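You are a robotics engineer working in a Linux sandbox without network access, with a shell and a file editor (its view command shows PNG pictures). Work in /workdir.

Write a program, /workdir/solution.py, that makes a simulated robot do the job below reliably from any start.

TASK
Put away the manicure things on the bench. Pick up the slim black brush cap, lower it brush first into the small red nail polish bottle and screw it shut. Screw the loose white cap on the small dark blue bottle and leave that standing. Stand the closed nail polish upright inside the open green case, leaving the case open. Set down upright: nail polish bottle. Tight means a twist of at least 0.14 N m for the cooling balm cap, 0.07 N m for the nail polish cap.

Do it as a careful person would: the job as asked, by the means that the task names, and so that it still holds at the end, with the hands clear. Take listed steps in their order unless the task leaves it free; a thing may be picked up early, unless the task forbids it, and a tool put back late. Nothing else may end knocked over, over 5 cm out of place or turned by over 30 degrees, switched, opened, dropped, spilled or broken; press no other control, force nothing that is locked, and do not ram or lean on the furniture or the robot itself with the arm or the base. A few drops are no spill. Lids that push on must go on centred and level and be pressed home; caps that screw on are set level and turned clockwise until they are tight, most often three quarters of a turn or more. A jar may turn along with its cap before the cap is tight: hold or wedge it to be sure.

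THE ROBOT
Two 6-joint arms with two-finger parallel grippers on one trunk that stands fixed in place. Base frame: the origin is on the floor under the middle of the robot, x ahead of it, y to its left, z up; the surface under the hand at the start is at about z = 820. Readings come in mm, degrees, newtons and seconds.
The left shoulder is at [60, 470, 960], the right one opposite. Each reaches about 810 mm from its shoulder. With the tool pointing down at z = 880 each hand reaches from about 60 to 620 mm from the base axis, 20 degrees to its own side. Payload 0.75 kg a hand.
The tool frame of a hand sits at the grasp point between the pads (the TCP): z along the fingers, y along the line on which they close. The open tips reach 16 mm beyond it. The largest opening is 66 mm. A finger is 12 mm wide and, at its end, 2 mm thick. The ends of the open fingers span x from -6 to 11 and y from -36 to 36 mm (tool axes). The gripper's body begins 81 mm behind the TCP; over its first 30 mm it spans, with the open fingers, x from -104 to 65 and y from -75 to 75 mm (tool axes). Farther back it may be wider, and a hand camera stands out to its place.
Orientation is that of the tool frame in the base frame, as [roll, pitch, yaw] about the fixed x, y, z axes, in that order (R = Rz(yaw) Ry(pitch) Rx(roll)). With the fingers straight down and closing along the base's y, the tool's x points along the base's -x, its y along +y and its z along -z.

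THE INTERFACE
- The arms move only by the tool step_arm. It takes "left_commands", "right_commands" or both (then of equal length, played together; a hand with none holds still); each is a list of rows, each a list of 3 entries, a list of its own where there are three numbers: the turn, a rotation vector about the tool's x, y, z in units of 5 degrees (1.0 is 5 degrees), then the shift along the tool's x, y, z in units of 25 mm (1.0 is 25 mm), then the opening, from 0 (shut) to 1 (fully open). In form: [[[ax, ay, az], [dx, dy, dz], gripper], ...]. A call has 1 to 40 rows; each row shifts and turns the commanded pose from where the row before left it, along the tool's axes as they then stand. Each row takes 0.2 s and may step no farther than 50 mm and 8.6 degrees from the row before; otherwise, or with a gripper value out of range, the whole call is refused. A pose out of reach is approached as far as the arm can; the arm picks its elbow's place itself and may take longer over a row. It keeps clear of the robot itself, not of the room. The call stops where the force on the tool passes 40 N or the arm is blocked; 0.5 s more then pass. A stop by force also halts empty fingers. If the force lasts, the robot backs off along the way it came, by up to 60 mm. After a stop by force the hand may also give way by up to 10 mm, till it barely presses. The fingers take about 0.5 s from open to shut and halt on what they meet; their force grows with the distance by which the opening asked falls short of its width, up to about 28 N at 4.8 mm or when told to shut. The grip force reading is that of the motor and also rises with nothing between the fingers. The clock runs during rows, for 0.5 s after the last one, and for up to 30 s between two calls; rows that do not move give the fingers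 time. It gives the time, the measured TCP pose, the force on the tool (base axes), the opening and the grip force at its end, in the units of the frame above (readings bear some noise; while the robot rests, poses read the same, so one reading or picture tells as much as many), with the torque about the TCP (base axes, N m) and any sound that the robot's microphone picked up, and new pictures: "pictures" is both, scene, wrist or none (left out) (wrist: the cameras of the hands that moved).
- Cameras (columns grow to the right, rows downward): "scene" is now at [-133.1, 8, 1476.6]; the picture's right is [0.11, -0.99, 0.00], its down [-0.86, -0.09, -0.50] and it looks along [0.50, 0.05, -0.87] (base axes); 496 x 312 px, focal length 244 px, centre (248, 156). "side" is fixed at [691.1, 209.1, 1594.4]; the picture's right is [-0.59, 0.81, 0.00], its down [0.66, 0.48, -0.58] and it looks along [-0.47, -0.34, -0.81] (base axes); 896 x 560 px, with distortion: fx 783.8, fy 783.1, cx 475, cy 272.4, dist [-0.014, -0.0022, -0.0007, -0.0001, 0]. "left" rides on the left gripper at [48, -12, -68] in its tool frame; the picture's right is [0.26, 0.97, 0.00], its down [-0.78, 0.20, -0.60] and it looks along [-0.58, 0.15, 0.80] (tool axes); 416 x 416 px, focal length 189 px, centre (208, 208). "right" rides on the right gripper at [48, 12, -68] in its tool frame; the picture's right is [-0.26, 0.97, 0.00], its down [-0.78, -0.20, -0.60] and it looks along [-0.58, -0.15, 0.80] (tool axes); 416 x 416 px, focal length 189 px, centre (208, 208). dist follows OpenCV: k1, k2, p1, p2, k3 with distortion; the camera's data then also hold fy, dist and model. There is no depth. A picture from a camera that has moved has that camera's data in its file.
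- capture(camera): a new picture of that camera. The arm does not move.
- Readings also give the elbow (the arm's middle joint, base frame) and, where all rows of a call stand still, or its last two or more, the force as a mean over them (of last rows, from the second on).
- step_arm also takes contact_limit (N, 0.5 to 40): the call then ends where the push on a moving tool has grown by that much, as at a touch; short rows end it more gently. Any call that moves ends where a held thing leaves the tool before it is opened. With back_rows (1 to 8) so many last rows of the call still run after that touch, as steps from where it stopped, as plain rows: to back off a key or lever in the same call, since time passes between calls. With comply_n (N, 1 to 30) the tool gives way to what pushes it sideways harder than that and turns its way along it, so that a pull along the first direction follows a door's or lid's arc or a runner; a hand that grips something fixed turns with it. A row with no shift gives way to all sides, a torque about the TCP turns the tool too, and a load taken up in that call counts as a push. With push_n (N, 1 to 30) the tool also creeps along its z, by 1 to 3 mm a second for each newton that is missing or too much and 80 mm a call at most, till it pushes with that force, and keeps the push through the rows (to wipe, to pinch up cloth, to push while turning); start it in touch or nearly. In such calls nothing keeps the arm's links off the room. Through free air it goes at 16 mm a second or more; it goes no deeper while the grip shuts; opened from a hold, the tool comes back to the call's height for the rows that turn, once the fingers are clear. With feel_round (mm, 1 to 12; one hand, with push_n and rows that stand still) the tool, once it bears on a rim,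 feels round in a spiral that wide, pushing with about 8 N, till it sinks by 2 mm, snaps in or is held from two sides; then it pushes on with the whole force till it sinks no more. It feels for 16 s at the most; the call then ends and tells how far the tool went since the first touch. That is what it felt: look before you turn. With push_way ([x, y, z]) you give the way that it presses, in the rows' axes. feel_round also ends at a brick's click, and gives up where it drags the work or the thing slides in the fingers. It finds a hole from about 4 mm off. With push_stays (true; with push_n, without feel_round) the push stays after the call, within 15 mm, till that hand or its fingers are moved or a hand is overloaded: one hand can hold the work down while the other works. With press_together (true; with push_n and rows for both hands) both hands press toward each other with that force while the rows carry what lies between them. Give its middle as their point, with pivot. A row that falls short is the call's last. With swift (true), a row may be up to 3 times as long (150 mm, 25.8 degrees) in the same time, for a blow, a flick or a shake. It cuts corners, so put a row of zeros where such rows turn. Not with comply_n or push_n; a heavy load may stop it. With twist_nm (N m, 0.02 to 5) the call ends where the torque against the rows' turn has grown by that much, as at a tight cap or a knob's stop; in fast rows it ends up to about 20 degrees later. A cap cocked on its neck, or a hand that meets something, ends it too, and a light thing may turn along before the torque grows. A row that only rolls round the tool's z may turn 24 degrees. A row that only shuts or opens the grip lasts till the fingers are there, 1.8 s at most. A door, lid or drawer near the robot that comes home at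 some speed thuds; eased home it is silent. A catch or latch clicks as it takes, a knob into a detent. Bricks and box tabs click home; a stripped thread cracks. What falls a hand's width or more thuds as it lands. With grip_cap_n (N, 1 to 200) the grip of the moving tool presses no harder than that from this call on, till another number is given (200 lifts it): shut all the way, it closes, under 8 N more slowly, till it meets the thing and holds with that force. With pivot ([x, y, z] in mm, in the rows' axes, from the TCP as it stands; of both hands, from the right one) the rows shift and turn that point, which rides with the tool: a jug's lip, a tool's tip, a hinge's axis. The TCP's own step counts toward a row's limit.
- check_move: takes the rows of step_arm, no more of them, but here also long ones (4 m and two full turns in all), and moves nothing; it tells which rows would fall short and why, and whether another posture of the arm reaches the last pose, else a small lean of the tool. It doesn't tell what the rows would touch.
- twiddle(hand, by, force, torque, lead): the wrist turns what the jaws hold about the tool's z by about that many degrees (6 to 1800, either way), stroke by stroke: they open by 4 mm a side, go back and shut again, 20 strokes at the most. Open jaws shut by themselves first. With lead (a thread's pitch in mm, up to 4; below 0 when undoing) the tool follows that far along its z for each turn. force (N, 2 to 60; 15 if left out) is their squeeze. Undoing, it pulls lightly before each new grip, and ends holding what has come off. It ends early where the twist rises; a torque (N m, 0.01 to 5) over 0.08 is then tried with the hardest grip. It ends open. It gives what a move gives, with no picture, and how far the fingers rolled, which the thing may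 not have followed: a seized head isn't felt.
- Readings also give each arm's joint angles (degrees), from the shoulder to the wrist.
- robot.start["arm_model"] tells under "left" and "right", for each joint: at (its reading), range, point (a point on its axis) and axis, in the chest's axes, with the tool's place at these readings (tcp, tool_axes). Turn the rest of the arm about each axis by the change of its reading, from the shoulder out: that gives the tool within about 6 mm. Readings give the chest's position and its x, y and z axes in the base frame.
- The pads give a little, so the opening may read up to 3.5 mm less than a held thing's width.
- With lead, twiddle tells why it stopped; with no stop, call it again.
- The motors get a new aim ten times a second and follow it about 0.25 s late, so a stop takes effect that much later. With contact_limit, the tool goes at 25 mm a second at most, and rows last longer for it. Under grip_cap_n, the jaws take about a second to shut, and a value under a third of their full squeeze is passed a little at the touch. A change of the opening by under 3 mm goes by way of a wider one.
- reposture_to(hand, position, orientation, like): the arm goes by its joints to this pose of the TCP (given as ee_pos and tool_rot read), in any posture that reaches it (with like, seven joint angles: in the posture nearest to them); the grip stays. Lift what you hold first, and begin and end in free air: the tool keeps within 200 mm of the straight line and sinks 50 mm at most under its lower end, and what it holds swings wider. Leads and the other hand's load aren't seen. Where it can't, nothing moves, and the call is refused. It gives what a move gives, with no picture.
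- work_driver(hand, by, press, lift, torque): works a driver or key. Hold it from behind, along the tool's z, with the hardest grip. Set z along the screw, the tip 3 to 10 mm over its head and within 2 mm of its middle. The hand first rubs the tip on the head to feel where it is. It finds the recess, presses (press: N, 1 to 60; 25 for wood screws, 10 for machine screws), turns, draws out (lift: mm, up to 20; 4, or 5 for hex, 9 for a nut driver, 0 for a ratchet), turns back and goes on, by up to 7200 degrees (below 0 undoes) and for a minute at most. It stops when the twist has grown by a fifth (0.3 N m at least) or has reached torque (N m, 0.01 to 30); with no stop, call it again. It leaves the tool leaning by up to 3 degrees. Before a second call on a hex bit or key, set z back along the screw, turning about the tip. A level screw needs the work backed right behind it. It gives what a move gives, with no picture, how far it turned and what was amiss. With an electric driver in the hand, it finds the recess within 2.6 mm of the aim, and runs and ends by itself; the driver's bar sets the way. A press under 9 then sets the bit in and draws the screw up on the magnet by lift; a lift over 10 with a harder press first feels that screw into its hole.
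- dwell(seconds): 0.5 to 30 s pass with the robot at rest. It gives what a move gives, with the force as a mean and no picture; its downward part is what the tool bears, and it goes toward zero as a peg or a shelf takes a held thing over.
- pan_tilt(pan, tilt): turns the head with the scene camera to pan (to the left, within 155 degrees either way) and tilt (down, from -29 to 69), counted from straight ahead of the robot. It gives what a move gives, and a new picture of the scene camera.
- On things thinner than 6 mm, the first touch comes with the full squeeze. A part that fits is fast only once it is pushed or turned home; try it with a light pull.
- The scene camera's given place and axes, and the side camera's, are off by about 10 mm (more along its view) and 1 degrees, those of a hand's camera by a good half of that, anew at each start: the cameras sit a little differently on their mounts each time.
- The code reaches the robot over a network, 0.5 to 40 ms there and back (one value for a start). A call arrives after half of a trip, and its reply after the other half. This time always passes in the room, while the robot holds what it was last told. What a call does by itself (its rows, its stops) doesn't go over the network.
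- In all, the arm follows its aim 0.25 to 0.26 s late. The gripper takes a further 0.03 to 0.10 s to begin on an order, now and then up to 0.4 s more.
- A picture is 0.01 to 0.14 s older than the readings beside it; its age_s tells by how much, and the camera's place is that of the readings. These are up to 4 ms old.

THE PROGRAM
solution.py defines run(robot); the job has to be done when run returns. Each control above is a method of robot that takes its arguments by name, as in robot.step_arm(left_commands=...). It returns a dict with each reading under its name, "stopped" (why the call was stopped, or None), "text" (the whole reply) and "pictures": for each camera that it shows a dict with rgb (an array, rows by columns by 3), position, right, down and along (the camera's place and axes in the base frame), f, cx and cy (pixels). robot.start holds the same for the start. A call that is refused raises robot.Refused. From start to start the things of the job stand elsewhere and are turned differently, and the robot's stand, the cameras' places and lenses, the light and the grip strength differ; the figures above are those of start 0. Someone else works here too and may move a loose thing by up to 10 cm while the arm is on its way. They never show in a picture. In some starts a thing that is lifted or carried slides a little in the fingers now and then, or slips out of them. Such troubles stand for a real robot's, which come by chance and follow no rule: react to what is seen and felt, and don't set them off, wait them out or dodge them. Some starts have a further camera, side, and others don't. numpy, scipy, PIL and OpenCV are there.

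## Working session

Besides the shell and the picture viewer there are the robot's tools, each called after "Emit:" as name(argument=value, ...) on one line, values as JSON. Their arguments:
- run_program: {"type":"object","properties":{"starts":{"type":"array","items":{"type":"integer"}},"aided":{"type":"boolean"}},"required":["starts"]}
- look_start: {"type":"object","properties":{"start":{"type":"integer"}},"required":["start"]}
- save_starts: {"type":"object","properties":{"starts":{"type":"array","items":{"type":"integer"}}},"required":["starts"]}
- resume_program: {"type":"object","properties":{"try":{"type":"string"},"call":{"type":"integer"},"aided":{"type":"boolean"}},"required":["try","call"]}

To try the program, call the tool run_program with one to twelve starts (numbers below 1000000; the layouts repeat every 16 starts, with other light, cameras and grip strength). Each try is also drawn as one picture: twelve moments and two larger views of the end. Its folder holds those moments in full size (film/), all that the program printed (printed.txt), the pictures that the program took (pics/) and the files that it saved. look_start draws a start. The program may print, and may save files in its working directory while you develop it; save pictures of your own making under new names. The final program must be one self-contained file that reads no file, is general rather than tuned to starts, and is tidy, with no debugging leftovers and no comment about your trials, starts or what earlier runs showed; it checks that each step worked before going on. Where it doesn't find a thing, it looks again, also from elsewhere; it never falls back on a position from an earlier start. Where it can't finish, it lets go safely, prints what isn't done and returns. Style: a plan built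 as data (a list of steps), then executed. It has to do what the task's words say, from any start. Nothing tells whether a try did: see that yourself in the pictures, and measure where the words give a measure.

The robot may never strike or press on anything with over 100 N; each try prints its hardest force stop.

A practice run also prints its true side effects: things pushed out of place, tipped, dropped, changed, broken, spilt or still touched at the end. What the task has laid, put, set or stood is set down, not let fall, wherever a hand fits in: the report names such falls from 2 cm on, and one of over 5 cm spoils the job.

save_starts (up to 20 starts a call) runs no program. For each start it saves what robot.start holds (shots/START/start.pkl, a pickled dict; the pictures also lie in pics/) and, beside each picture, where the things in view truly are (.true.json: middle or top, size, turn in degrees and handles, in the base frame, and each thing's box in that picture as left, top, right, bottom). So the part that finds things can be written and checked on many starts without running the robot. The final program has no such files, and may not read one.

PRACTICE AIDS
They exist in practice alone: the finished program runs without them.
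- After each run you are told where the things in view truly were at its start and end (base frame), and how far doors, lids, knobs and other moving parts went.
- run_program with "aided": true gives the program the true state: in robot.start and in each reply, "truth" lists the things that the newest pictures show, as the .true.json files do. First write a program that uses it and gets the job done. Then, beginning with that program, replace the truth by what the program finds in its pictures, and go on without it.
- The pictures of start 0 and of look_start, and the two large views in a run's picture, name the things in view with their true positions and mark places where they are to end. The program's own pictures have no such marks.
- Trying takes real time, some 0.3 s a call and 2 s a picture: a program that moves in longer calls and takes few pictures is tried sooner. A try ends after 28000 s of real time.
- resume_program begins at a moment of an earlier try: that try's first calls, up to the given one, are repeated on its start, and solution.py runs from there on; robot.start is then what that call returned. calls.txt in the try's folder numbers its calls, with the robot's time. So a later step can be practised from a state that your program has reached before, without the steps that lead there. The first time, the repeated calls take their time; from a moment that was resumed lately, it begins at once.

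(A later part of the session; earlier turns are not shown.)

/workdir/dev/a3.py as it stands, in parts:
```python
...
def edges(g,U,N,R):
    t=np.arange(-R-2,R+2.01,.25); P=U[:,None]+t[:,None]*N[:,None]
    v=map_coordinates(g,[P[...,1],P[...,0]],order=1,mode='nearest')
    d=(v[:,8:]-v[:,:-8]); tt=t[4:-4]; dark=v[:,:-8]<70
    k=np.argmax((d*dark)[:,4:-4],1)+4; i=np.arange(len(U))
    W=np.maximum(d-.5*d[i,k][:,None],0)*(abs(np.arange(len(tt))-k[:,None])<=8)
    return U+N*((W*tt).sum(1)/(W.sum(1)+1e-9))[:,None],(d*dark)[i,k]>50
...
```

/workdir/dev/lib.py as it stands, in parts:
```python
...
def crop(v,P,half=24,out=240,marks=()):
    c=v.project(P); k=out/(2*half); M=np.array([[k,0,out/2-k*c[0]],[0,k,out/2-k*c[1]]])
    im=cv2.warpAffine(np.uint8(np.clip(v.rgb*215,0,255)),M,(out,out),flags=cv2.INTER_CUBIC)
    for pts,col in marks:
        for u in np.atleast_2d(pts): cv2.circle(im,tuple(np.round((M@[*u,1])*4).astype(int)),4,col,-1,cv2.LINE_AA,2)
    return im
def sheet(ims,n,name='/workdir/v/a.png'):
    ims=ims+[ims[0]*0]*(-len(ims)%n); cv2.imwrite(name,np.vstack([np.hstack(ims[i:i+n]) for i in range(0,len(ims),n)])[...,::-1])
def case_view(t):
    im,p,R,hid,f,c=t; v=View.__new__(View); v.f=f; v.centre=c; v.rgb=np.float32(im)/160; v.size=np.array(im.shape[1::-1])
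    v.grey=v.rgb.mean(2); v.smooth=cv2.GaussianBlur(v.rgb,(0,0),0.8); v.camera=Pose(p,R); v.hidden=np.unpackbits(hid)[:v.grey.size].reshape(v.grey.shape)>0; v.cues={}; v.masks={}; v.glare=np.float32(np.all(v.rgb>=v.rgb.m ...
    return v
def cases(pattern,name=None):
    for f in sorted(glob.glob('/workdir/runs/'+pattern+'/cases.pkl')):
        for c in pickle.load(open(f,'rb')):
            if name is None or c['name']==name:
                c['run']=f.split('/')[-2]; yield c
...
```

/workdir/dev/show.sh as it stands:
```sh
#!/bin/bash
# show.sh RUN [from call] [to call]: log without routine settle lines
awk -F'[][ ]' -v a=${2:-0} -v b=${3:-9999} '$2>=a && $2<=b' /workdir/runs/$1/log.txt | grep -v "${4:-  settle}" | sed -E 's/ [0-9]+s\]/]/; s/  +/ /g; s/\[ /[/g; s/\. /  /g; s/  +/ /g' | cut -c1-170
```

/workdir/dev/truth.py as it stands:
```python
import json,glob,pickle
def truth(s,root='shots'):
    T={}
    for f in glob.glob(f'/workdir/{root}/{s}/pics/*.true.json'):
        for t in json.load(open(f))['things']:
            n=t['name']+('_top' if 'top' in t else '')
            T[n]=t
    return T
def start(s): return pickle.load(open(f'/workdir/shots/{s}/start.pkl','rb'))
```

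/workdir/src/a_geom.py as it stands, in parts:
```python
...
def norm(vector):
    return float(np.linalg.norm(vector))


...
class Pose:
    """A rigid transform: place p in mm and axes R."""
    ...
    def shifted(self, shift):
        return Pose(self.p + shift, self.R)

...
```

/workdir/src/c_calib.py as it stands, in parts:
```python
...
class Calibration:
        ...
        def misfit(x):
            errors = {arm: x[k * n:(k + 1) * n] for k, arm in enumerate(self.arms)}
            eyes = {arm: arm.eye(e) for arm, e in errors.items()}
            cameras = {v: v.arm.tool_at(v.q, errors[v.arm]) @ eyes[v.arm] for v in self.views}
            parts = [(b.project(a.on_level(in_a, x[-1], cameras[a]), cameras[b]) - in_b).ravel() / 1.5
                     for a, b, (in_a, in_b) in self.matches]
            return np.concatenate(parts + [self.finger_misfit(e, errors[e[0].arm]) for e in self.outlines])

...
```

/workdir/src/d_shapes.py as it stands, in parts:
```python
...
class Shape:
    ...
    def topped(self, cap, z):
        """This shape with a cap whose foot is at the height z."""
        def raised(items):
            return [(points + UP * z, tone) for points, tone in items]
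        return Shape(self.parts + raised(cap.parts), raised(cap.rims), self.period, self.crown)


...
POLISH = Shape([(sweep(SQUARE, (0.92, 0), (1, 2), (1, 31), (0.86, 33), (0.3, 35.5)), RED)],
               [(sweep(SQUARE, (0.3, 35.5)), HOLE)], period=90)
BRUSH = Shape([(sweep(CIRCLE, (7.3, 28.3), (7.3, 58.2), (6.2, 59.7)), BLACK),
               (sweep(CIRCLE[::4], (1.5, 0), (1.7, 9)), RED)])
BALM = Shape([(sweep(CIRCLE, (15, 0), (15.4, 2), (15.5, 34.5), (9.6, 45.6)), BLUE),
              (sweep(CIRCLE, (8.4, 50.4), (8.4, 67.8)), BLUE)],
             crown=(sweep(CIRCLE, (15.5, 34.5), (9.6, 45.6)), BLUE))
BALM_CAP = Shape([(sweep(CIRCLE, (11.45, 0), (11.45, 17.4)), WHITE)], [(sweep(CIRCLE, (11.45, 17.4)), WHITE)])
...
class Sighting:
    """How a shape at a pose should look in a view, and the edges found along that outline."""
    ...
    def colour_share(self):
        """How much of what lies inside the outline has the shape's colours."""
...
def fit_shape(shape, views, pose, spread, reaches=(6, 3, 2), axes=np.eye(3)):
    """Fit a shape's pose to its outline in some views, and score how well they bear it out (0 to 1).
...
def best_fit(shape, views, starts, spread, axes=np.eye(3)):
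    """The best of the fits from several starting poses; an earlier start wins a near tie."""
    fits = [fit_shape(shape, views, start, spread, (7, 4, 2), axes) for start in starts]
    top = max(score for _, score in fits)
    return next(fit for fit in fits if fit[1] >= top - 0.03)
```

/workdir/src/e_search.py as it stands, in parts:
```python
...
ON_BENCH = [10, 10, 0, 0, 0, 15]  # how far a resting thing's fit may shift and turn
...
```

Emit:
run_program(starts=[31,16,21,23,17,18], aided=true)

```text
start 31: the program ran to its end; ended at 343 s after 265 calls; force stops 0; side effects: none; picture: runs/023_start31/film.png
truly, at the start (base frame, mm): nail polish bottle middle [353.0, -252.0, 837.0], turned 101.0 degrees; cooling balm bottle middle [445.0, -87.0, 854.0], turned 49.0 degrees; travel soap case top [268.0, 111.0, 823.0], turned 10.0 degrees; travel soap case lid middle [259.0, 162.0, 887.0], turned to 120.0 degrees (shut 0.0, open 140.0); travel soap case middle [268.0, 111.0, 838.0], turned 10.0 degrees; hand soap pump middle [554.0, 200.0, 975.0], slid to -0.0 (shut 0.0, open 12.0); cooling balm cap middle [340.0, -50.0, 829.0], turned -90.0 degrees; hand soap bottle middle [565.0, 200.0, 886.0], turned -90.0 degrees; nail polish cap middle [400.0, -250.0, 850.0], turned -90.0 degrees; mouthwash cap middle [555.0, 320.0, 982.0], turned -90.0 degrees; mouthwash bottle middle [555.0, 320.0, 904.0], turned -90.0 degrees; gel nail tip middle [640.0, 105.0, 849.0], turned -90.0 degrees; gel nail tip middle [640.0, 86.0, 849.0], turned -90.0 degrees; gel nail tip middle [640.0, 124.0, 849.0], turned -90.0 degrees; gel nail tip middle [640.0, 67.0, 849.0], turned -90.0 degrees; gel nail tip middle [640.0, 143.0, 849.0], turned -90.0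 degrees
truly, at the end (base frame, mm): nail polish bottle middle [268.0, 107.0, 841.0], turned -116.0 degrees; cooling balm bottle middle [447.0, -84.0, 854.0], turned -144.0 degrees; travel soap case top [268.0, 111.0, 823.0], turned 10.0 degrees; travel soap case lid middle [259.0, 162.0, 887.0], turned to 120.1 degrees (shut 0.0, open 140.0); mouthwash cap middle [555.0, 320.0, 982.0], turned -90.0 degrees; lipstick cap middle [540.0, -320.0, 871.0], turned -90.0 degrees; mouthwash bottle middle [555.0, 320.0, 904.0], turned -90.0 degrees; nail polish cap middle [268.0, 107.0, 862.0], turned 42.0 degrees; lipstick middle [540.0, -320.0, 853.0], turned -90.0 degrees; towel tongs middle [522.0, -505.0, 828.0], turned -90.0 degrees; hand soap pump middle [554.0, 200.0, 975.0], slid to -0.0 (shut 0.0, open 12.0); toothbrush middle [525.0, 484.0, 827.0], turned -86.0 degrees; travel soap case middle [268.0, 111.0, 838.0], turned 10.0 degrees; makeup sponge middle [555.0, -250.0, 834.0]; sprung arm of the tongs middle [548.0, -520.0, 828.0], turned to 12.0 degrees (shut 0.0, open 12.0); hand soap bottle middle [565.0, 200.0, 886.0], turned -90.0 degrees
truly, parts that move: travel soap case lid turns from 0 (shut) to 140 (open) degrees: 120 at the start, 120 to 120.1 on the way, 120.1 at the end; hand soap pump slides from 0 (shut) to 12 (open) mm: -0 at the start, -0 to -0 on the way, -0 at the end; sprung arm of the tongs turns from 0 (shut) to 12 (open) degrees: 12 at the start, 12 to 12 on the way, 12 at the end; toothbrush key slides from 0 (shut) to 3 (open) mm: -0 at the start, -0 to -0 on the way, -0 at the end; right bench drawer slides from 0 (shut) to 400 (open) mm: 0 at the start, 0 to 0 on the way, 0 at the end; middle bench drawer slides from 0 (shut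) to 400 (open) mm: 0 at the start, 0 to 0 on the way, 0 at the end
The job is done.

start 16: the program ran to its end; ended at 397 s after 274 calls; force stops 0; side effects: none; picture: runs/023_start16/film.png
truly, at the start (base frame, mm): nail polish bottle middle [462.0, -185.0, 837.0], turned -163.0 degrees; cooling balm bottle middle [430.0, -12.0, 854.0], turned -52.0 degrees; travel soap case top [339.0, 160.0, 823.0], turned 179.0 degrees; travel soap case lid middle [338.0, 108.0, 887.0], turned to 120.0 degrees (shut 0.0, open 140.0); nail polish cap middle [400.0, -200.0, 850.0], turned -90.0 degrees; travel soap case middle [339.0, 160.0, 838.0], turned 179.0 degrees; cooling balm cap middle [340.0, 0.0, 829.0], turned -90.0 degrees; hand soap pump middle [554.0, 250.0, 975.0], slid to -0.0 (shut 0.0, open 12.0); lipstick cap middle [540.0, -270.0, 871.0], turned -90.0 degrees; makeup sponge middle [555.0, -200.0, 834.0]; hand soap bottle middle [565.0, 250.0, 886.0], turned -90.0 degrees; lipstick middle [540.0, -270.0, 853.0], turned -90.0 degrees; mouthwash cap middle [555.0, 370.0, 982.0], turned -90.0 degrees; wax pot middle [590.0, -72.0, 864.0], turned -110.0 degrees; mouthwash bottle middle [555.0, 370.0, 904.0], turned -90.0 degrees
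truly, at the end (base frame, mm): nail polish bottle middle [339.0, 162.0, 841.0], turned 107.0 degrees; cooling balm bottle middle [431.0, -12.0, 854.0], turned 118.0 degrees; travel soap case top [339.0, 160.0, 823.0], turned 179.0 degrees; nail polish cap middle [339.0, 162.0, 862.0], turned -75.0 degrees; mouthwash cap middle [555.0, 370.0, 982.0], turned -90.0 degrees; travel soap case middle [339.0, 160.0, 838.0], turned 179.0 degrees; mouthwash bottle middle [555.0, 370.0, 904.0], turned -90.0 degrees; hand soap pump middle [554.0, 250.0, 975.0], slid to -0.0 (shut 0.0, open 12.0); towel tongs middle [522.0, -455.0, 828.0], turned -90.0 degrees; travel soap case lid middle [338.0, 108.0, 887.0], turned to 120.1 degrees (shut 0.0, open 140.0); lipstick cap middle [540.0, -270.0, 871.0], turned -90.0 degrees; lipstick middle [540.0, -270.0, 853.0], turned -90.0 degrees; sprung arm of the tongs middle [549.0, -470.0, 828.0], turned to 12.0 degrees (shut 0.0, open 12.0); hand soap bottle middle [565.0, 250.0, 886.0], turned -90.0 degrees; toothbrush middle [525.0, 534.0, 827.0], turned -86.0 degrees; makeup sponge middle [555.0, -200.0, 834.0]
truly, parts that move: travel soap case lid turns from 0 (shut) to 140 (open) degrees: 120 at the start, 120 to 120.1 on the way, 120.1 at the end; hand soap pump slides from 0 (shut) to 12 (open) mm: -0 at the start, -0 to -0 on the way, -0 at the end; sprung arm of the tongs turns from 0 (shut) to 12 (open) degrees: 12 at the start, 12 to 12 on the way, 12 at the end; toothbrush key slides from 0 (shut) to 3 (open) mm: -0 at the start, -0 to -0 on the way, -0 at the end; right bench drawer slides from 0 (shut) to 400 (open) mm: 0 at the start, 0 to 0 on the way, 0 at the end; straightener arm turns from -9 (shut) to 0 (open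) degrees: -9 at the start, -9 to -9 on the way, -9 at the end; middle bench drawer slides from 0 (shut) to 400 (open) mm: 0 at the start, 0 to 0 on the way, 0 at the end; wax warmer dial turns from 0 (shut) to 180 (open) degrees: 0 at the start, 0 to 0 on the way, 0 at the end
Could not make room for the nail polish: the nail polish is not where it was.
The job is done.

start 21: the program ran to its end; ended at 334 s after 246 calls; force stops 0; side effects: none; picture: runs/023_start21/film.png
truly, at the start (base frame, mm): nail polish bottle middle [347.0, -192.0, 837.0], turned -17.0 degrees; cooling balm bottle middle [415.0, -32.0, 854.0], turned -173.0 degrees; travel soap case top [433.0, 166.0, 823.0], turned -99.0 degrees; travel soap case lid middle [484.0, 158.0, 887.0], turned to 120.0 degrees (shut 0.0, open 140.0); travel soap case middle [433.0, 166.0, 838.0], turned -99.0 degrees; cooling balm cap middle [340.0, 0.0, 829.0], turned -90.0 degrees; hand soap pump middle [554.0, 250.0, 975.0], slid to -0.0 (shut 0.0, open 12.0); nail polish cap middle [400.0, -200.0, 850.0], turned -90.0 degrees; hand soap bottle middle [565.0, 250.0, 886.0], turned -90.0 degrees; mouthwash cap middle [555.0, 370.0, 982.0], turned -90.0 degrees; mouthwash bottle middle [555.0, 370.0, 904.0], turned -90.0 degrees; gel nail tip middle [640.0, 136.0, 849.0], turned -90.0 degrees; gel nail tip middle [640.0, 155.0, 849.0], turned -90.0 degrees; gel nail tip middle [640.0, 117.0, 849.0], turned -90.0 degrees; gel nail tip middle [640.0, 174.0, 849.0], turned -90.0 degrees; gel nail tip middle [640.0, 193.0, 849.0], turned -90.0 degrees
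truly, at the end (base frame, mm): nail polish bottle middle [432.0, 165.0, 841.0], turned 19.0 degrees; cooling balm bottle middle [409.0, -46.0, 854.0], turned 180.0 degrees; travel soap case top [433.0, 166.0, 823.0], turned -99.0 degrees; mouthwash cap middle [555.0, 370.0, 982.0], turned -90.0 degrees; mouthwash bottle middle [555.0, 370.0, 904.0], turned -90.0 degrees; hand soap pump middle [554.0, 250.0, 975.0], slid to -0.0 (shut 0.0, open 12.0); nail polish cap middle [432.0, 165.0, 862.0], turned -69.0 degrees; towel tongs middle [522.0, -455.0, 828.0], turned -90.0 degrees; travel soap case middle [433.0, 166.0, 838.0], turned -99.0 degrees; lipstick cap middle [540.0, -270.0, 871.0], turned -90.0 degrees; travel soap case lid middle [485.0, 157.0, 887.0], turned to 120.1 degrees (shut 0.0, open 140.0); hand soap bottle middle [565.0, 250.0, 886.0], turned -90.0 degrees; lipstick middle [540.0, -270.0, 853.0], turned -90.0 degrees; sprung arm of the tongs middle [548.0, -470.0, 828.0], turned to 12.0 degrees (shut 0.0, open 12.0); toothbrush middle [525.0, 534.0, 827.0], turned -86.0 degrees; toothbrush key middle [653.0, 350.0, 920.0], slid to -0.0 (shut 0.0, open 3.0)
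truly, parts that move: travel soap case lid turns from 0 (shut) to 140 (open) degrees: 120 at the start, 120 to 120.1 on the way, 120.1 at the end; hand soap pump slides from 0 (shut) to 12 (open) mm: -0 at the start, -0 to -0 on the way, -0 at the end; sprung arm of the tongs turns from 0 (shut) to 12 (open) degrees: 12 at the start, 12 to 12 on the way, 12 at the end; toothbrush key slides from 0 (shut) to 3 (open) mm: -0 at the start, -0 to -0 on the way, -0 at the end; right bench drawer slides from 0 (shut) to 400 (open) mm: 0 at the start, 0 to 0 on the way, 0 at the end; straightener arm turns from -9 (shut) to 0 (open) degrees: -9 at the start, -9 to -9 on the way, -9 at the end; wax warmer dial turns from 0 (shut) to 180 (open) degrees: 0 at the start, 0 to 0 on the way, 0 at the end; middle bench drawer slides from 0 (shut) to 400 (open) mm: 0 at the start, 0 to 0 on the way, 0 at the end
The job is done.

start 23: the program ran to its end; ended at 336 s after 240 calls; force stops 0; side effects: blue vial tipped; blue vial was pushed out of place; picture: runs/023_start23/film.png
truly, at the start (base frame, mm): nail polish bottle middle [416.0, -96.0, 837.0], turned -74.0 degrees; cooling balm bottle middle [369.0, 121.0, 854.0], turned 98.0 degrees; travel soap case top [393.0, 254.0, 823.0], turned 38.0 degrees; nail polish cap middle [400.0, -150.0, 850.0], turned -90.0 degrees; cooling balm cap middle [340.0, 50.0, 829.0], turned -90.0 degrees; travel soap case lid middle [361.0, 295.0, 887.0], turned to 120.0 degrees (shut 0.0, open 140.0); lipstick cap middle [540.0, -220.0, 871.0], turned -90.0 degrees; makeup sponge middle [555.0, -150.0, 834.0]; lipstick middle [540.0, -220.0, 853.0], turned -90.0 degrees; wax pot middle [590.0, -22.0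, 864.0], turned -110.0 degrees; hand soap pump middle [554.0, 300.0, 975.0], slid to -0.0 (shut 0.0, open 12.0); travel soap case middle [393.0, 254.0, 838.0], turned 38.0 degrees; mouthwash cap middle [555.0, 420.0, 982.0], turned -90.0 degrees; face cream lid middle [680.0, -170.0, 866.0], turned -90.0 degrees; face cream jar middle [680.0, -170.0, 844.0], turned -90.0 degrees; hand soap bottle middle [565.0, 300.0, 886.0], turned -90.0 degrees
truly, at the end (base frame, mm): nail polish bottle middle [395.0, 251.0, 841.0], turned 164.0 degrees; cooling balm bottle middle [421.0, 96.0, 836.0], turned -116.0 degrees; travel soap case top [393.0, 254.0, 823.0], turned 38.0 degrees; travel soap case lid middle [361.0, 295.0, 887.0], turned to 120.1 degrees (shut 0.0, open 140.0); nail polish cap middle [395.0, 251.0, 862.0], turned 15.0 degrees; travel soap case middle [393.0, 254.0, 838.0], turned 38.0 degrees; mouthwash cap middle [555.0, 420.0, 982.0], turned -90.0 degrees; hand soap pump middle [554.0, 300.0, 975.0], slid to -0.0 (shut 0.0, open 12.0); mouthwash bottle middle [555.0, 420.0, 904.0], turned -90.0 degrees; towel tongs middle [522.0, -405.0, 828.0], turned -90.0 degrees; hand soap bottle middle [565.0, 300.0, 886.0], turned -90.0 degrees; sprung arm of the tongs middle [549.0, -420.0, 828.0], turned to 12.0 degrees (shut 0.0, open 12.0); lipstick cap middle [540.0, -220.0, 871.0], turned -90.0 degrees; lipstick middle [540.0, -220.0, 853.0], turned -90.0 degrees; toothbrush middle [525.0, 584.0, 827.0], turned -86.0 degrees; toothbrush key middle [653.0, 400.0, 920.0], slid to -0.0 (shut 0.0, open 3.0)
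truly, parts that move: travel soap case lid turns from 0 (shut) to 140 (open) degrees: 120 at the start, 120 to 120.1 on the way, 120.1 at the end; hand soap pump slides from 0 (shut) to 12 (open) mm: -0 at the start, -0 to -0 on the way, -0 at the end; sprung arm of the tongs turns from 0 (shut) to 12 (open) degrees: 12 at the start, 12 to 12 on the way, 12 at the end; right bench drawer slides from 0 (shut) to 400 (open) mm: 0 at the start, 0 to 0 on the way, 0 at the end; toothbrush key slides from 0 (shut) to 3 (open) mm: -0 at the start, -0 to -0 on the way, -0 at the end; middle bench drawer slides from 0 (shut) to 400 (open) mm: 0 at the start, 0 to 0 on the way, 0 at the end
The job is done.

start 17: the program ran to its end; ended at 235 s after 179 calls; force stops 0; side effects: none; picture: runs/023_start17/film.png
truly, at the start (base frame, mm): nail polish bottle middle [363.0, -170.0, 837.0], turned -97.0 degrees; cooling balm bottle middle [465.0, 43.0, 854.0], turned 151.0 degrees; travel soap case top [366.0, 170.0, 823.0], turned 77.0 degrees; travel soap case lid middle [315.0, 181.0, 887.0], turned to 120.0 degrees (shut 0.0, open 140.0); travel soap case middle [366.0, 170.0, 838.0], turned 77.0 degrees; cooling balm cap middle [390.0, 0.0, 829.0], turned -90.0 degrees; nail polish cap middle [450.0, -200.0, 850.0], turned -90.0 degrees; hand soap pump middle [604.0, 250.0, 975.0], slid to -0.0 (shut 0.0, open 12.0); hand soap bottle middle [615.0, 250.0, 886.0], turned -90.0 degrees; lipstick cap middle [590.0, -270.0, 871.0], turned -90.0 degrees; lipstick middle [590.0, -270.0, 853.0], turned -90.0 degrees; makeup sponge middle [605.0, -200.0, 834.0]; mouthwash bottle middle [605.0, 370.0, 904.0], turned -90.0 degrees; wax pot middle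 [640.0, -72.0, 864.0], turned -110.0 degrees; middle bench drawer middle [510.0, 149.0, 669.0], slid to 0.0 (shut 0.0, open 400.0); nail tip stand middle [690.0, 155.0, 833.0], turned -90.0 degrees
truly, at the end (base frame, mm): nail polish bottle middle [458.0, -195.0, 837.0], turned 83.0 degrees; cooling balm bottle middle [465.0, 43.0, 854.0], turned 151.0 degrees; travel soap case top [366.0, 170.0, 823.0], turned 77.0 degrees; travel soap case lid middle [315.0, 181.0, 887.0], turned to 120.0 degrees (shut 0.0, open 140.0); nail polish cap middle [458.0, -195.0, 860.0], turned -89.0 degrees; travel soap case middle [366.0, 170.0, 838.0], turned 77.0 degrees; mouthwash cap middle [605.0, 370.0, 982.0], turned -90.0 degrees; mouthwash bottle middle [605.0, 370.0, 904.0], turned -90.0 degrees; hand soap pump middle [604.0, 250.0, 975.0], slid to -0.0 (shut 0.0, open 12.0); towel tongs middle [572.0, -455.0, 828.0], turned -90.0 degrees; lipstick cap middle [590.0, -270.0, 871.0], turned -90.0 degrees; lipstick middle [590.0, -270.0, 853.0], turned -90.0 degrees; sprung arm of the tongs middle [599.0, -470.0, 828.0], turned to 12.0 degrees (shut 0.0, open 12.0); toothbrush middle [575.0, 534.0, 827.0], turned -86.0 degrees; hand soap bottle middle [615.0, 250.0, 886.0], turned -90.0 degrees; makeup sponge middle [605.0, -200.0, 834.0]
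truly, parts that move: travel soap case lid turns from 0 (shut) to 140 (open) degrees: 120 at the start, 120 to 120 on the way, 120 at the end; hand soap pump slides from 0 (shut) to 12 (open) mm: -0 at the start, -0 to -0 on the way, -0 at the end; middle bench drawer slides from 0 (shut) to 400 (open) mm: 0 at the start, 0 to 0 on the way, 0 at the end; sprung arm of the tongs turns from 0 (shut) to 12 (open) degrees: 12 at the start, 12 to 12 on the way, 12 at the end; toothbrush key slides from 0 (shut) to 3 (open) mm: -0 at the start, -0 to -0 on the way, -0 at the end; right bench drawer slides from 0 (shut) to 400 (open) mm: 0 at the start, 0 to 0 on the way, 0 at the end
Could not lower the brush cap into the nail polish: the brush cap did not go level onto the neck.
Could not lower the brush cap into the nail polish: the nail polish is not where it was.
Could not right what has fallen: the brush cap is not where it was.
Could not find the things: the brush cap is nowhere to be seen.
Could not right what has fallen: the brush cap is not where it was.
Could not make room for the nail polish: the nail polish is not where it was.
Not done: make room for the nail polish; lower the brush cap into the nail polish; screw the brush cap on; tighten the brush cap; set the nail polish down; make room for the blue bottle; put the white cap on the blue bottle; screw the white cap on; tighten the white cap; leave the blue bottle standing in its place; stand the nail polish in the case.

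start 18: the program ran to its end; ended at 238 s after 176 calls; force stops 0; side effects: none; picture: runs/023_start18/film.png
truly, at the start (base frame, mm): nail polish bottle middle [434.0, -89.0, 837.0], turned 98.0 degrees; cooling balm bottle middle [484.0, -51.0, 854.0], turned -102.0 degrees; travel soap case top [477.0, 217.0, 823.0], turned -65.0 degrees; nail polish cap middle [450.0, -200.0, 850.0], turned -90.0 degrees; cooling balm cap middle [390.0, 0.0, 829.0], turned -90.0 degrees; lipstick cap middle [590.0, -270.0, 871.0], turned -90.0 degrees; travel soap case middle [477.0, 217.0, 838.0], turned -65.0 degrees; travel soap case lid middle [524.0, 239.0, 887.0], turned to 120.0 degrees (shut 0.0, open 140.0); makeup sponge middle [605.0, -200.0, 834.0]; lipstick middle [590.0, -270.0, 853.0], turned -90.0 degrees; hand soap pump middle [604.0, 250.0, 975.0], slid to -0.0 (shut 0.0, open 12.0); wax pot middle [640.0, -72.0, 864.0], turned -110.0 degrees; hand soap bottle middle [615.0, 250.0, 886.0], turned -90.0 degrees; mouthwash cap middle [605.0, 370.0, 982.0], turned -90.0 degrees; face cream lid middle [730.0, -220.0, 866.0], turned -90.0 degrees
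truly, at the end (base frame, mm): nail polish bottle middle [452.0, -200.0, 837.0], turned -81.0 degrees; cooling balm bottle middle [484.0, -51.0, 854.0], turned -102.0 degrees; travel soap case top [477.0, 217.0, 823.0], turned -65.0 degrees; nail polish cap middle [452.0, -200.0, 860.0], turned -88.0 degrees; travel soap case lid middle [524.0, 239.0, 887.0], turned to 120.0 degrees (shut 0.0, open 140.0); travel soap case middle [477.0, 217.0, 838.0], turned -65.0 degrees; mouthwash cap middle [605.0, 370.0, 982.0], turned -90.0 degrees; mouthwash bottle middle [605.0, 370.0, 904.0], turned -90.0 degrees; hand soap pump middle [604.0, 250.0, 975.0], slid to -0.0 (shut 0.0, open 12.0); towel tongs middle [572.0, -455.0, 828.0], turned -90.0 degrees; lipstick cap middle [590.0, -270.0, 871.0], turned -90.0 degrees; lipstick middle [590.0, -270.0, 853.0], turned -90.0 degrees; toothbrush middle [575.0, 534.0, 827.0], turned -86.0 degrees; sprung arm of the tongs middle [599.0, -470.0, 828.0], turned to 12.0 degrees (shut 0.0, open 12.0); hand soap bottle middle [615.0, 250.0, 886.0], turned -90.0 degrees; makeup sponge middle [605.0, -200.0, 834.0]
truly, parts that move: travel soap case lid turns from 0 (shut) to 140 (open) degrees: 120 at the start, 120 to 120 on the way, 120 at the end; hand soap pump slides from 0 (shut) to 12 (open) mm: -0 at the start, -0 to -0 on the way, -0 at the end; sprung arm of the tongs turns from 0 (shut) to 12 (open) degrees: 12 at the start, 12 to 12 on the way, 12 at the end; right bench drawer slides from 0 (shut) to 400 (open) mm: 0 at the start, 0 to 0 on the way, 0 at the end; middle bench drawer slides from 0 (shut) to 400 (open) mm: 0 at the start, 0 to 0 on the way, 0 at the end; wax warmer dial turns from 0 (shut) to 180 (open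) degrees: 0 at the start, 0 to 0 on the way, 0 at the end; toothbrush key slides from 0 (shut) to 3 (open) mm: -0 at the start, -0 to -0 on the way, -0 at the end
Could not lower the brush cap into the nail polish: the brush cap did not go level onto the neck.
Could not lower the brush cap into the nail polish: the nail polish is not where it was.
Could not right what has fallen: the brush cap is not where it was.
Could not right what has fallen: the brush cap is not where it was.
Could not right what has fallen: the brush cap is not where it was.
Could not right what has fallen: the brush cap is not where it was.
Not done: lower the brush cap into the nail polish; screw the brush cap on; tighten the brush cap; set the nail polish down; make room for the blue bottle; put the white cap on the blue bottle; screw the white cap on; tighten the white cap; leave the blue bottle standing in its place; stand the nail polish in the case.
```

```bash
cd /workdir; dev/show.sh 023_start17 34 75 | grep -v "plan\|==" | cut -c1-160; echo; dev/show.sh 023_start18 55 82 | grep -v "plan\|==" | cut -c1-160 | head -12; echo; dev/show.sh 023_start23 195 | grep -v "==" | cut -c1-160
```

```text
[35] grip r [445.6 -199.2 51.7] q6 2 F[-9 -7 1.] w14.3
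[38] travel r [359 -171 109.5] q6 -168 F[13 12 -1.] w14.3 off [0.9 -0.7 0.3] 0.2s
[39] fit 0.91 nail polish [358 -170.1 0 ] tilt0.0 | err[-0.3 -0 0.8] tilt0 yaw-97.0 
[40] travel l [197.5 -106.1 62.1] q6 94 F[-1 -6 5.] w66.1 off [2.8 1.2 -7.9] 0.0s
[42] fit 0.85 brush cap [359.4 -170.9 58.4] tilt0.8 inhand[0.5 -0 -0.3] a0.3 w14.3 | err[0.6 0.2 0.2] tilt0 yaw90.0 
[42] fit 0.89 nail polish [357.9 -170.1 0 ] tilt0.0 | err[-0.4 -0.1 0.8] tilt0 yaw-97.0 
[47] fit 0.83 brush cap [357.6 -170.2 40.9] tilt1.1 inhand[0.5 -0 -0.3] a0.3 w14.3 | err[0.7 -0.1 -0.3] tilt1 yaw90.0 
[47] fit 0.91 nail polish [358.2 -170.2 0 ] tilt0.0 | err[-0.1 -0.1 0.8] tilt0 yaw-97.0 
[48] enter True (0, 0, 0) foot -4.1 r [357.9 -168.6 83.1] q6 -168 F[1 2 6.] w14.3
[51] lower True r [356.8 -170.6 61.5] q6 -168 F[1 1 8.] w14.3
[53] fit 0.46 brush cap [365.5 -165.4 10.4] tilt10.6 inhand[1.6 -0 -0.1] a9.1 w14.3 | err[4.4 1.8 -0.3] tilt0 yaw91.0 
[55] TROUBLE lower the brush cap into the nail polish : the brush cap did not go level onto the neck
[56] travel l [286.5 380.7 199 ] q6 2 F[4 -2 -5.] w66.1 off [-3.5 0.7 -1 ] 0.0s
[57] travel r [356.4 -171.4 112.8] q6 -169 F[-11 -10 -3.] w14.3 off [-1.4 -1 3.1] 0.1s
[58] search False 1 nail polish [358.2 -170.2 0 ] tilt0.0 | err[7.9 4.9 -51.2] tilt10 yaw-97.0
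[58] fit 0.00 nail polish [358.2 -170.2 0 ] tilt0.0 | err[7.9 4.9 -51.2] tilt10 yaw-97.0 FAIL
[58] TROUBLE lower the brush cap into the nail polish : the nail polish is not where it was
[59] travel r [446.1 -199.2 81.4] q6 2 F[1 1 5.] w14.3 off [0.7 0.6 1.3] 0.1s
[60] fit 0.52 brush cap [445.4 -199.5 29.3] tilt0.3 inhand[1.6 -0 -0.1] a9.1 w14.3 | err[-2.8 -2.4 -0.8] tilt10 yaw-90.0 
[67] lower True r [443.3 -201.8 50.8] q6 1 F[5 5 21.] w14.4
[68] grip r [439 -199.7 46.9] q6 1 F[1 5 19.] w33.3
[70] search False 1 brush cap [444.9 -199.9 0 ] tilt0.0 | err[-8.5 -4.8 -10.1] tilt0 yaw-89.0
[70] fit 0.08 brush cap [444.9 -199.9 0 ] tilt0.0 | err[-8.5 -4.8 -10.1] tilt0 yaw-89.0 FAIL
[71] travel r [287.6 -377.8 203.3] q6 -3 F[9 6 3.] w32.2 off [-2.4 2.2 3.3] 0.0s

[55] travel r [433.4 -87.6 125.5] q6 -127 F[10 11 5.] w14.0 off [-0.8 1.3 12.4] 0.1s
[56] search False 1 nail polish [433.4 -88.7 0 ] tilt0.0 | err[6.2 -3.7 -60.2] tilt7 yaw54.0
[56] fit 0.00 nail polish [433.4 -88.7 0 ] tilt0.0 | err[6.2 -3.7 -60.2] tilt7 yaw54.0 FAIL
[56] TROUBLE lower the brush cap into the nail polish : the nail polish is not where it was
[57] travel r [443.1 -201.3 75.2] q6 1 F[17 13 -2.] w14.0 off [-1.2 -0.9 -8.4] 0.1s
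[58] fit 0.55 brush cap [445.1 -198.6 15.5] tilt2.7 inhand[-3.1 -0.1 8.2] a7.8 w14.0 | err[0.2 1.9 -5.7] tilt7 yaw-88.0 
[62] lower False r [440.8 -204 65.6] q6 3 F[16 10 12.] w14.0
[63] grip r [435 -207.1 60 ] q6 3 F[5 3 6.] w32.7
[65] search False 1 brush cap [446.2 -199.4 0 ] tilt0.0 | err[-5.1 0.5 -10.1] tilt0 yaw-88.0
[65] fit 0.32 brush cap [446.2 -199.4 0 ] tilt0.0 | err[-5.1 0.5 -10.1] tilt0 yaw-88.0 FAIL
[66] travel r [288.4 -380.4 200.6] q6 -6 F[11 6 4.] w32.7 off [-1.6 -0.4 0.6] 0.0s
[81] search True 10 nail polish [451 -199.6 0 ] tilt0.0 | err[-0.2 0.4 0.8] tilt0 yaw-81.0

[206] tight True l [362.6 -15.8 113.2] q6 126 F[-5 4 -0.] w22.1 5 9 4 10 14 12 32 20 23 20 33 26 24 36 38 46 46 [7.0, 98.0]
[207] grip r [362.6 -58.1 84.1] q6 81 F[-1 -2 -1.] w49.3
[209] travel r [288.3 -382.6 200.7] q6 -2 F[11 5 4.] w49.3 off [-1.7 -2.6 0.7] 0.0s
[210] travel l [379.7 117.4 100.2] q6 6 F[-6 7 0.] w22.1 off [2 -1 0.8] 0.1s
[211] fit 0.65 blue bottle [367.3 124.5 -3.8] tilt13.3 inhand[-0.6 0.9 34.7] a12.9 w22.1 | err[-2.5 2.5 -31.8] tilt6 yaw-140.0 
[216] lower True l [365.2 124.6 104 ] q6 11 F[12 -14 -0.] w22.1
[217] grip l [365.2 124.7 104.1] q6 11 F[-1 1 -1.] w41.2
[219] fit 0.47 blue bottle [373.9 121.1 0 ] tilt0.0 | err[-52.6 27 17.9] tilt90 yaw-116.0 
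[219] plan nail polish 0.17 left lean0 q6 -3 h53 1.1s
[220] travel l [318.1 -19.3 130.9] q6 -3 F[8 -15 6.] w33.3 off [2.6 -1.2 10.9] 0.0s
[221] fit 0.81 nail polish [315.8 -19.8 0 ] tilt0.0 | err[0.2 0 0.8] tilt0 yaw81.0 
[227] grip l [316.2 -19.6 59.3] q6 -4 F[-6 12 1.] w13.7
[231] travel l [402.4 248.2 129.9] q6 47 F[2 -1 6.] w13.7 off [1.2 -1.6 9.6] 0.1s
[232] fit 1.00 nail polish [403.2 246.2 70.6] tilt2.0 inhand[-0.1 0 -0.7] a0.4 w13.7 | err[0.4 -0.4 1.4] tilt3 yaw164.0 
[232] fit 0.92 green case [398.7 251.7 0 ] tilt0.0 | err[0.1 -0.5 0 ] tilt0 yaw38.0 
[236] lower True l [401 250.2 63.5] q6 46 F[7 -6 18.] w13.7
[237] grip l [401.7 250 63.4] q6 46 F[7 -4 2.] w32.7
[239] fit 0.73 nail polish [401.6 248.7 3 ] tilt0.0 | err[1.1 -0.5 -0.2] tilt0 yaw164.0 
[240] travel l [290.9 380.1 205.4] q6 1 F[11 -6 3.] w32.7 off [0.9 0.1 5.4] 0.0s
```

View /workdir/runs/023_start17/sheet0.png

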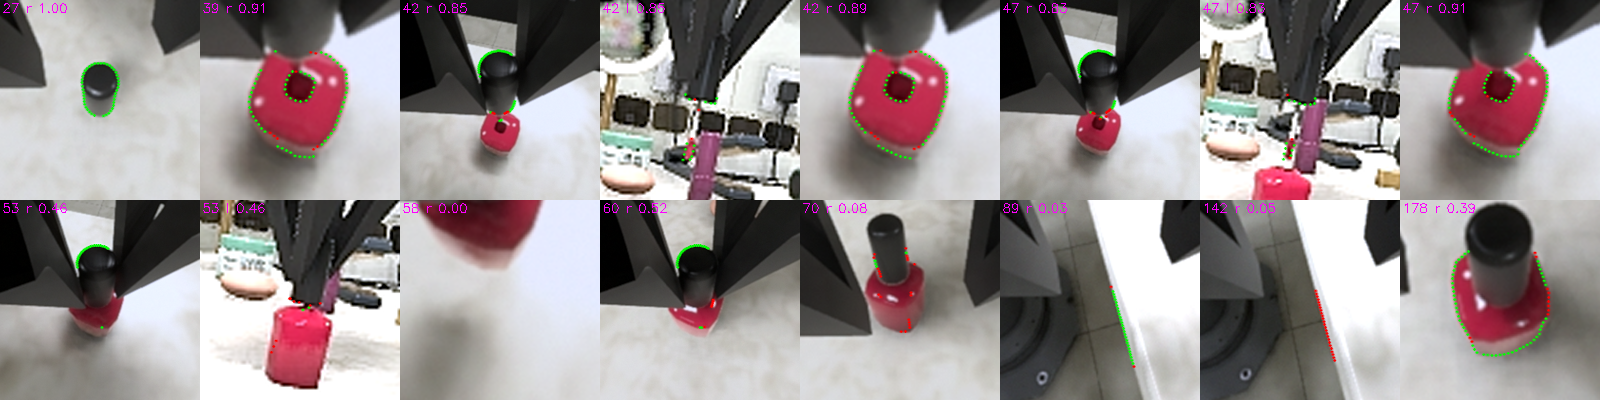

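```bash
cd /workdir/dev; cat > a28.py <<'E'
from lib import *
ims=[]
sh=BALM.topped(BALM_CAP,53)
for c in cases('023_start23','blue bottle'):
    if c['n'] not in (211,219): continue
    v=case_view(c['views'][0]); P=Pose(c['p'],c['R'])
    for k in ((0,7,14,28) if c['tool'] else (0,)):
        if c['tool']: p,s=fit_shape(sh,[v],P.shifted(-P.R[:,2]*k),[3,0.7,5,1,5,3],(7,4,2),c['tool'][1])
        else: p,s=best_fit(sh,[v],[P],ON_BENCH)
        S=Sighting(sh,p,v,2); m=abs(S.misfit(p))<1
        im=crop(v,P(sh.middle),75,300,[(S.edges[m],(0,255,0)),(S.edges[~m],(255,0,0))])[::-1,::-1].copy()
        cv2.putText(im,'%d s%.2f c%.2f t%d dz%.0f'%(k,s,S.colour_share(),S.tried,p.p[2]-P.p[2]),(2,12),0,.42,(255,0,255),1); ims.append(im)
sheet(ims,5)
E
python3 a28.py
```

```text
(no output)
```

View /workdir/v/a.png

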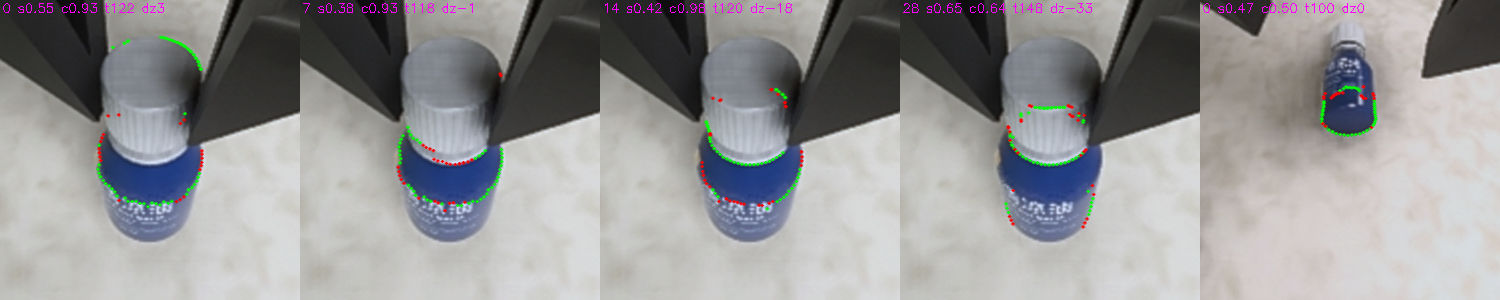

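```bash
cd /workdir
cd dev; cat > a29.py <<'E'
from lib import *
import collections
SH={'blue bottle':(BALM,BALM_CAP,(56.3,53)),'nail polish':(POLISH,BRUSH,(10,8)),'white cap':(BALM_CAP,),'brush cap':(BRUSH,)}
low=collections.defaultdict(list)
for c in cases('0[12]*'):
    if c['name'] not in SH or not c['truth'] or c['run'] in('023_start17','023_start18') or c['run']=='022_start15' and c['n']>160: continue
    S=SH[c['name']]; sh=S[0] if not c['stage'] else S[0].topped(S[1],S[2][c['stage']>=2])
    V=[case_view(t) for t in c['views']]; P=Pose(c['p'],c['R']); err=lambda p:(p(S[0].middle)-c['truth']['centre']-c['off'])
    if not c['tool']:
        if norm(err(P))<6: low[c['name'],c['stage']>0].append(round(best_fit(sh,V,[P],ON_BENCH)[1],2))
        continue
    if c['name']=='brush cap' and P.p[2]-c['z']<20: continue
    F=[fit_shape(sh,V,P.shifted(-P.R[:,2]*k),[3,0.7,5,1,5,3],(7,4,2),c['tool'][1]) for k in (0,7,14,21,28)]
    e0=err(P)@P.R[:,2]; b=max(range(5),key=lambda i:F[i][1]-.03*(i>0))
    low[c['name'],c['stage']>0,'held',len(V)].append(round(F[b][1],2))
    if abs(e0)>3.5 or abs(err(F[b][0])@P.R[:,2])>3.5 or F[b][1]<.45: print(c['run'],c['n'],c['name'],c['stage'],len(V),'slid %.1f'%e0,' '.join('%.2f(%.0f)'%(s,err(p)@P.R[:,2]) for p,s in F))
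for k in sorted(low,key=str): print(k,len(low[k]),sorted(low[k])[:7],np.median(low[k]))
E
python3 a29.py
```

```text
015_start0 38 nail polish 0 1 slid 12.5 0.86(2) 0.88(2) 0.79(2) 0.32(-4) 0.25(-5)
015_start0 165 blue bottle 0 1 slid 27.3 0.24(26) 0.20(18) 0.52(9) 0.62(7) 0.87(1)
015_start0 266 blue bottle 3 1 slid 45.6 0.24(44) 0.25(43) 0.28(30) 0.32(18) 0.23(25)
016_start1 261 blue bottle 2 2 slid 2.2 0.25(1) 0.33(-4) 0.18(-12) 0.30(-19) 0.22(-27)
016_start1 266 blue bottle 2 2 slid 2.1 0.24(1) 0.30(-4) 0.12(-11) 0.33(-20) 0.21(-27)
016_start1 271 blue bottle 2 2 slid 2.1 0.25(1) 0.29(-4) 0.17(-11) 0.34(-20) 0.27(-27)
016_start1 276 blue bottle 2 2 slid 2.6 0.26(2) 0.30(-3) 0.15(-11) 0.32(-19) 0.22(-26)
016_start1 281 blue bottle 2 2 slid 2.6 0.23(1) 0.26(-3) 0.13(-11) 0.32(-18) 0.25(-27)
016_start3 116 nail polish 3 1 slid 3.9 0.75(-2) 0.75(-3) 0.78(-3) 0.52(-12) 0.52(-12)
016_start4 186 blue bottle 2 2 slid -4.0 0.78(0) 0.29(-12) 0.29(-18) 0.37(-25) 0.37(-32)
016_start4 215 blue bottle 2 2 slid -0.2 0.22(0) 0.17(-7) 0.18(-12) 0.14(-22) 0.14(-29)
016_start4 220 blue bottle 2 2 slid -0.4 0.19(0) 0.19(-7) 0.13(-14) 0.17(-23) 0.11(-29)
016_start4 225 blue bottle 2 2 slid 0.3 0.17(1) 0.19(-6) 0.14(-13) 0.16(-22) 0.15(-29)
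016_start4 230 blue bottle 2 2 slid 0.2 0.20(2) 0.17(-7) 0.19(-12) 0.15(-22) 0.12(-29)
016_start4 235 blue bottle 2 2 slid 0.2 0.19(1) 0.20(-7) 0.18(-12) 0.17(-22) 0.15(-29)
020_start4 58 brush cap 0 2 slid 3.9 0.70(-1) 0.66(-1) 0.31(-10) 0.25(-18) 0.28(-27)
020_start4 215 nail polish 3 1 slid 2.0 0.93(4) 0.93(4) 0.70(1) 0.67(-11) 0.60(-13)
020_start6 141 blue bottle 0 1 slid 35.3 0.20(35) 0.32(29) 0.35(23) 0.35(13) 0.61(4)
021_start7 77 nail polish 0 2 slid -0.4 0.45(1) 0.39(1) 0.20(-6) 0.14(-18) 0.16(-21)
022_start12 40 nail polish 0 1 slid 5.5 0.83(4) 0.83(4) 0.84(4) 0.83(4) 0.75(3)
022_start13 87 nail polish 2 2 slid 3.7 0.59(2) 0.64(-1) 0.37(-8) 0.42(-13) 0.36(-18)
022_start13 298 nail polish 3 1 slid -3.5 1.00(1) 0.66(-4) 0.67(-5) 0.80(-0) 0.82(-3)
022_start15 42 brush cap 0 2 slid -0.1 0.64(-5) 0.40(-7) 0.24(-10) 0.16(-25) 0.11(-26)
022_start15 47 brush cap 0 2 slid -4.6 0.66(-0) 0.36(-8) 0.27(-10) 0.20(-15) 0.14(-35)
022_start9 48 brush cap 0 2 slid -1.0 0.59(-4) 0.55(-4) 0.16(-6) 0.22(-14) 0.12(-26)
023_start21 116 blue bottle 0 1 slid 34.1 0.17(34) 0.16(28) 0.18(18) 0.88(0) 0.87(0)
023_start23 211 blue bottle 3 1 slid 1.7 0.55(5) 0.38(0) 0.42(-17) 0.46(-24) 0.65(-32)
('blue bottle', False) 113 [0.5, 0.54, 0.63, 0.66, 0.67, 0.67, 0.69] 0.9
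('blue bottle', False, 'held', 1) 14 [0.61, 0.8, 0.82, 0.83, 0.86, 0.87, 0.88] 0.885
('blue bottle', True) 35 [0.61, 0.71, 0.72, 0.72, 0.73, 0.74, 0.74] 0.83
('blue bottle', True, 'held', 1) 25 [0.32, 0.65, 0.71, 0.74, 0.8, 0.81, 0.81] 0.91
('blue bottle', True, 'held', 2) 31 [0.17, 0.19, 0.19, 0.2, 0.22, 0.32, 0.32] 0.67
('brush cap', False) 24 [0.89, 0.92, 0.97, 0.97, 0.98, 0.98, 0.98] 0.99
('brush cap', False, 'held', 2) 58 [0.59, 0.61, 0.64, 0.64, 0.66, 0.67, 0.67] 0.75
('nail polish', False) 107 [0.5, 0.72, 0.75, 0.77, 0.77, 0.78, 0.78] 0.93
('nail polish', False, 'held', 1) 18 [0.6, 0.7, 0.71, 0.72, 0.74, 0.75, 0.76] 0.84
('nail polish', False, 'held', 2) 1 [0.45] 0.45
('nail polish', True) 56 [0.55, 0.61, 0.65, 0.7, 0.72, 0.74, 0.77] 0.92
('nail polish', True, 'held', 1) 39 [0.75, 0.78, 0.79, 0.84, 0.91, 0.93, 0.93] 0.98
('nail polish', True, 'held', 2) 33 [0.53, 0.57, 0.61, 0.64, 0.65, 0.67, 0.69] 0.84
('white cap', False) 23 [0.65, 0.74, 0.84, 0.85, 0.85, 0.87, 0.87] 0.9
('white cap', False, 'held', 2) 76 [0.74, 0.76, 0.76, 0.77, 0.78, 0.79, 0.8] 0.87
```

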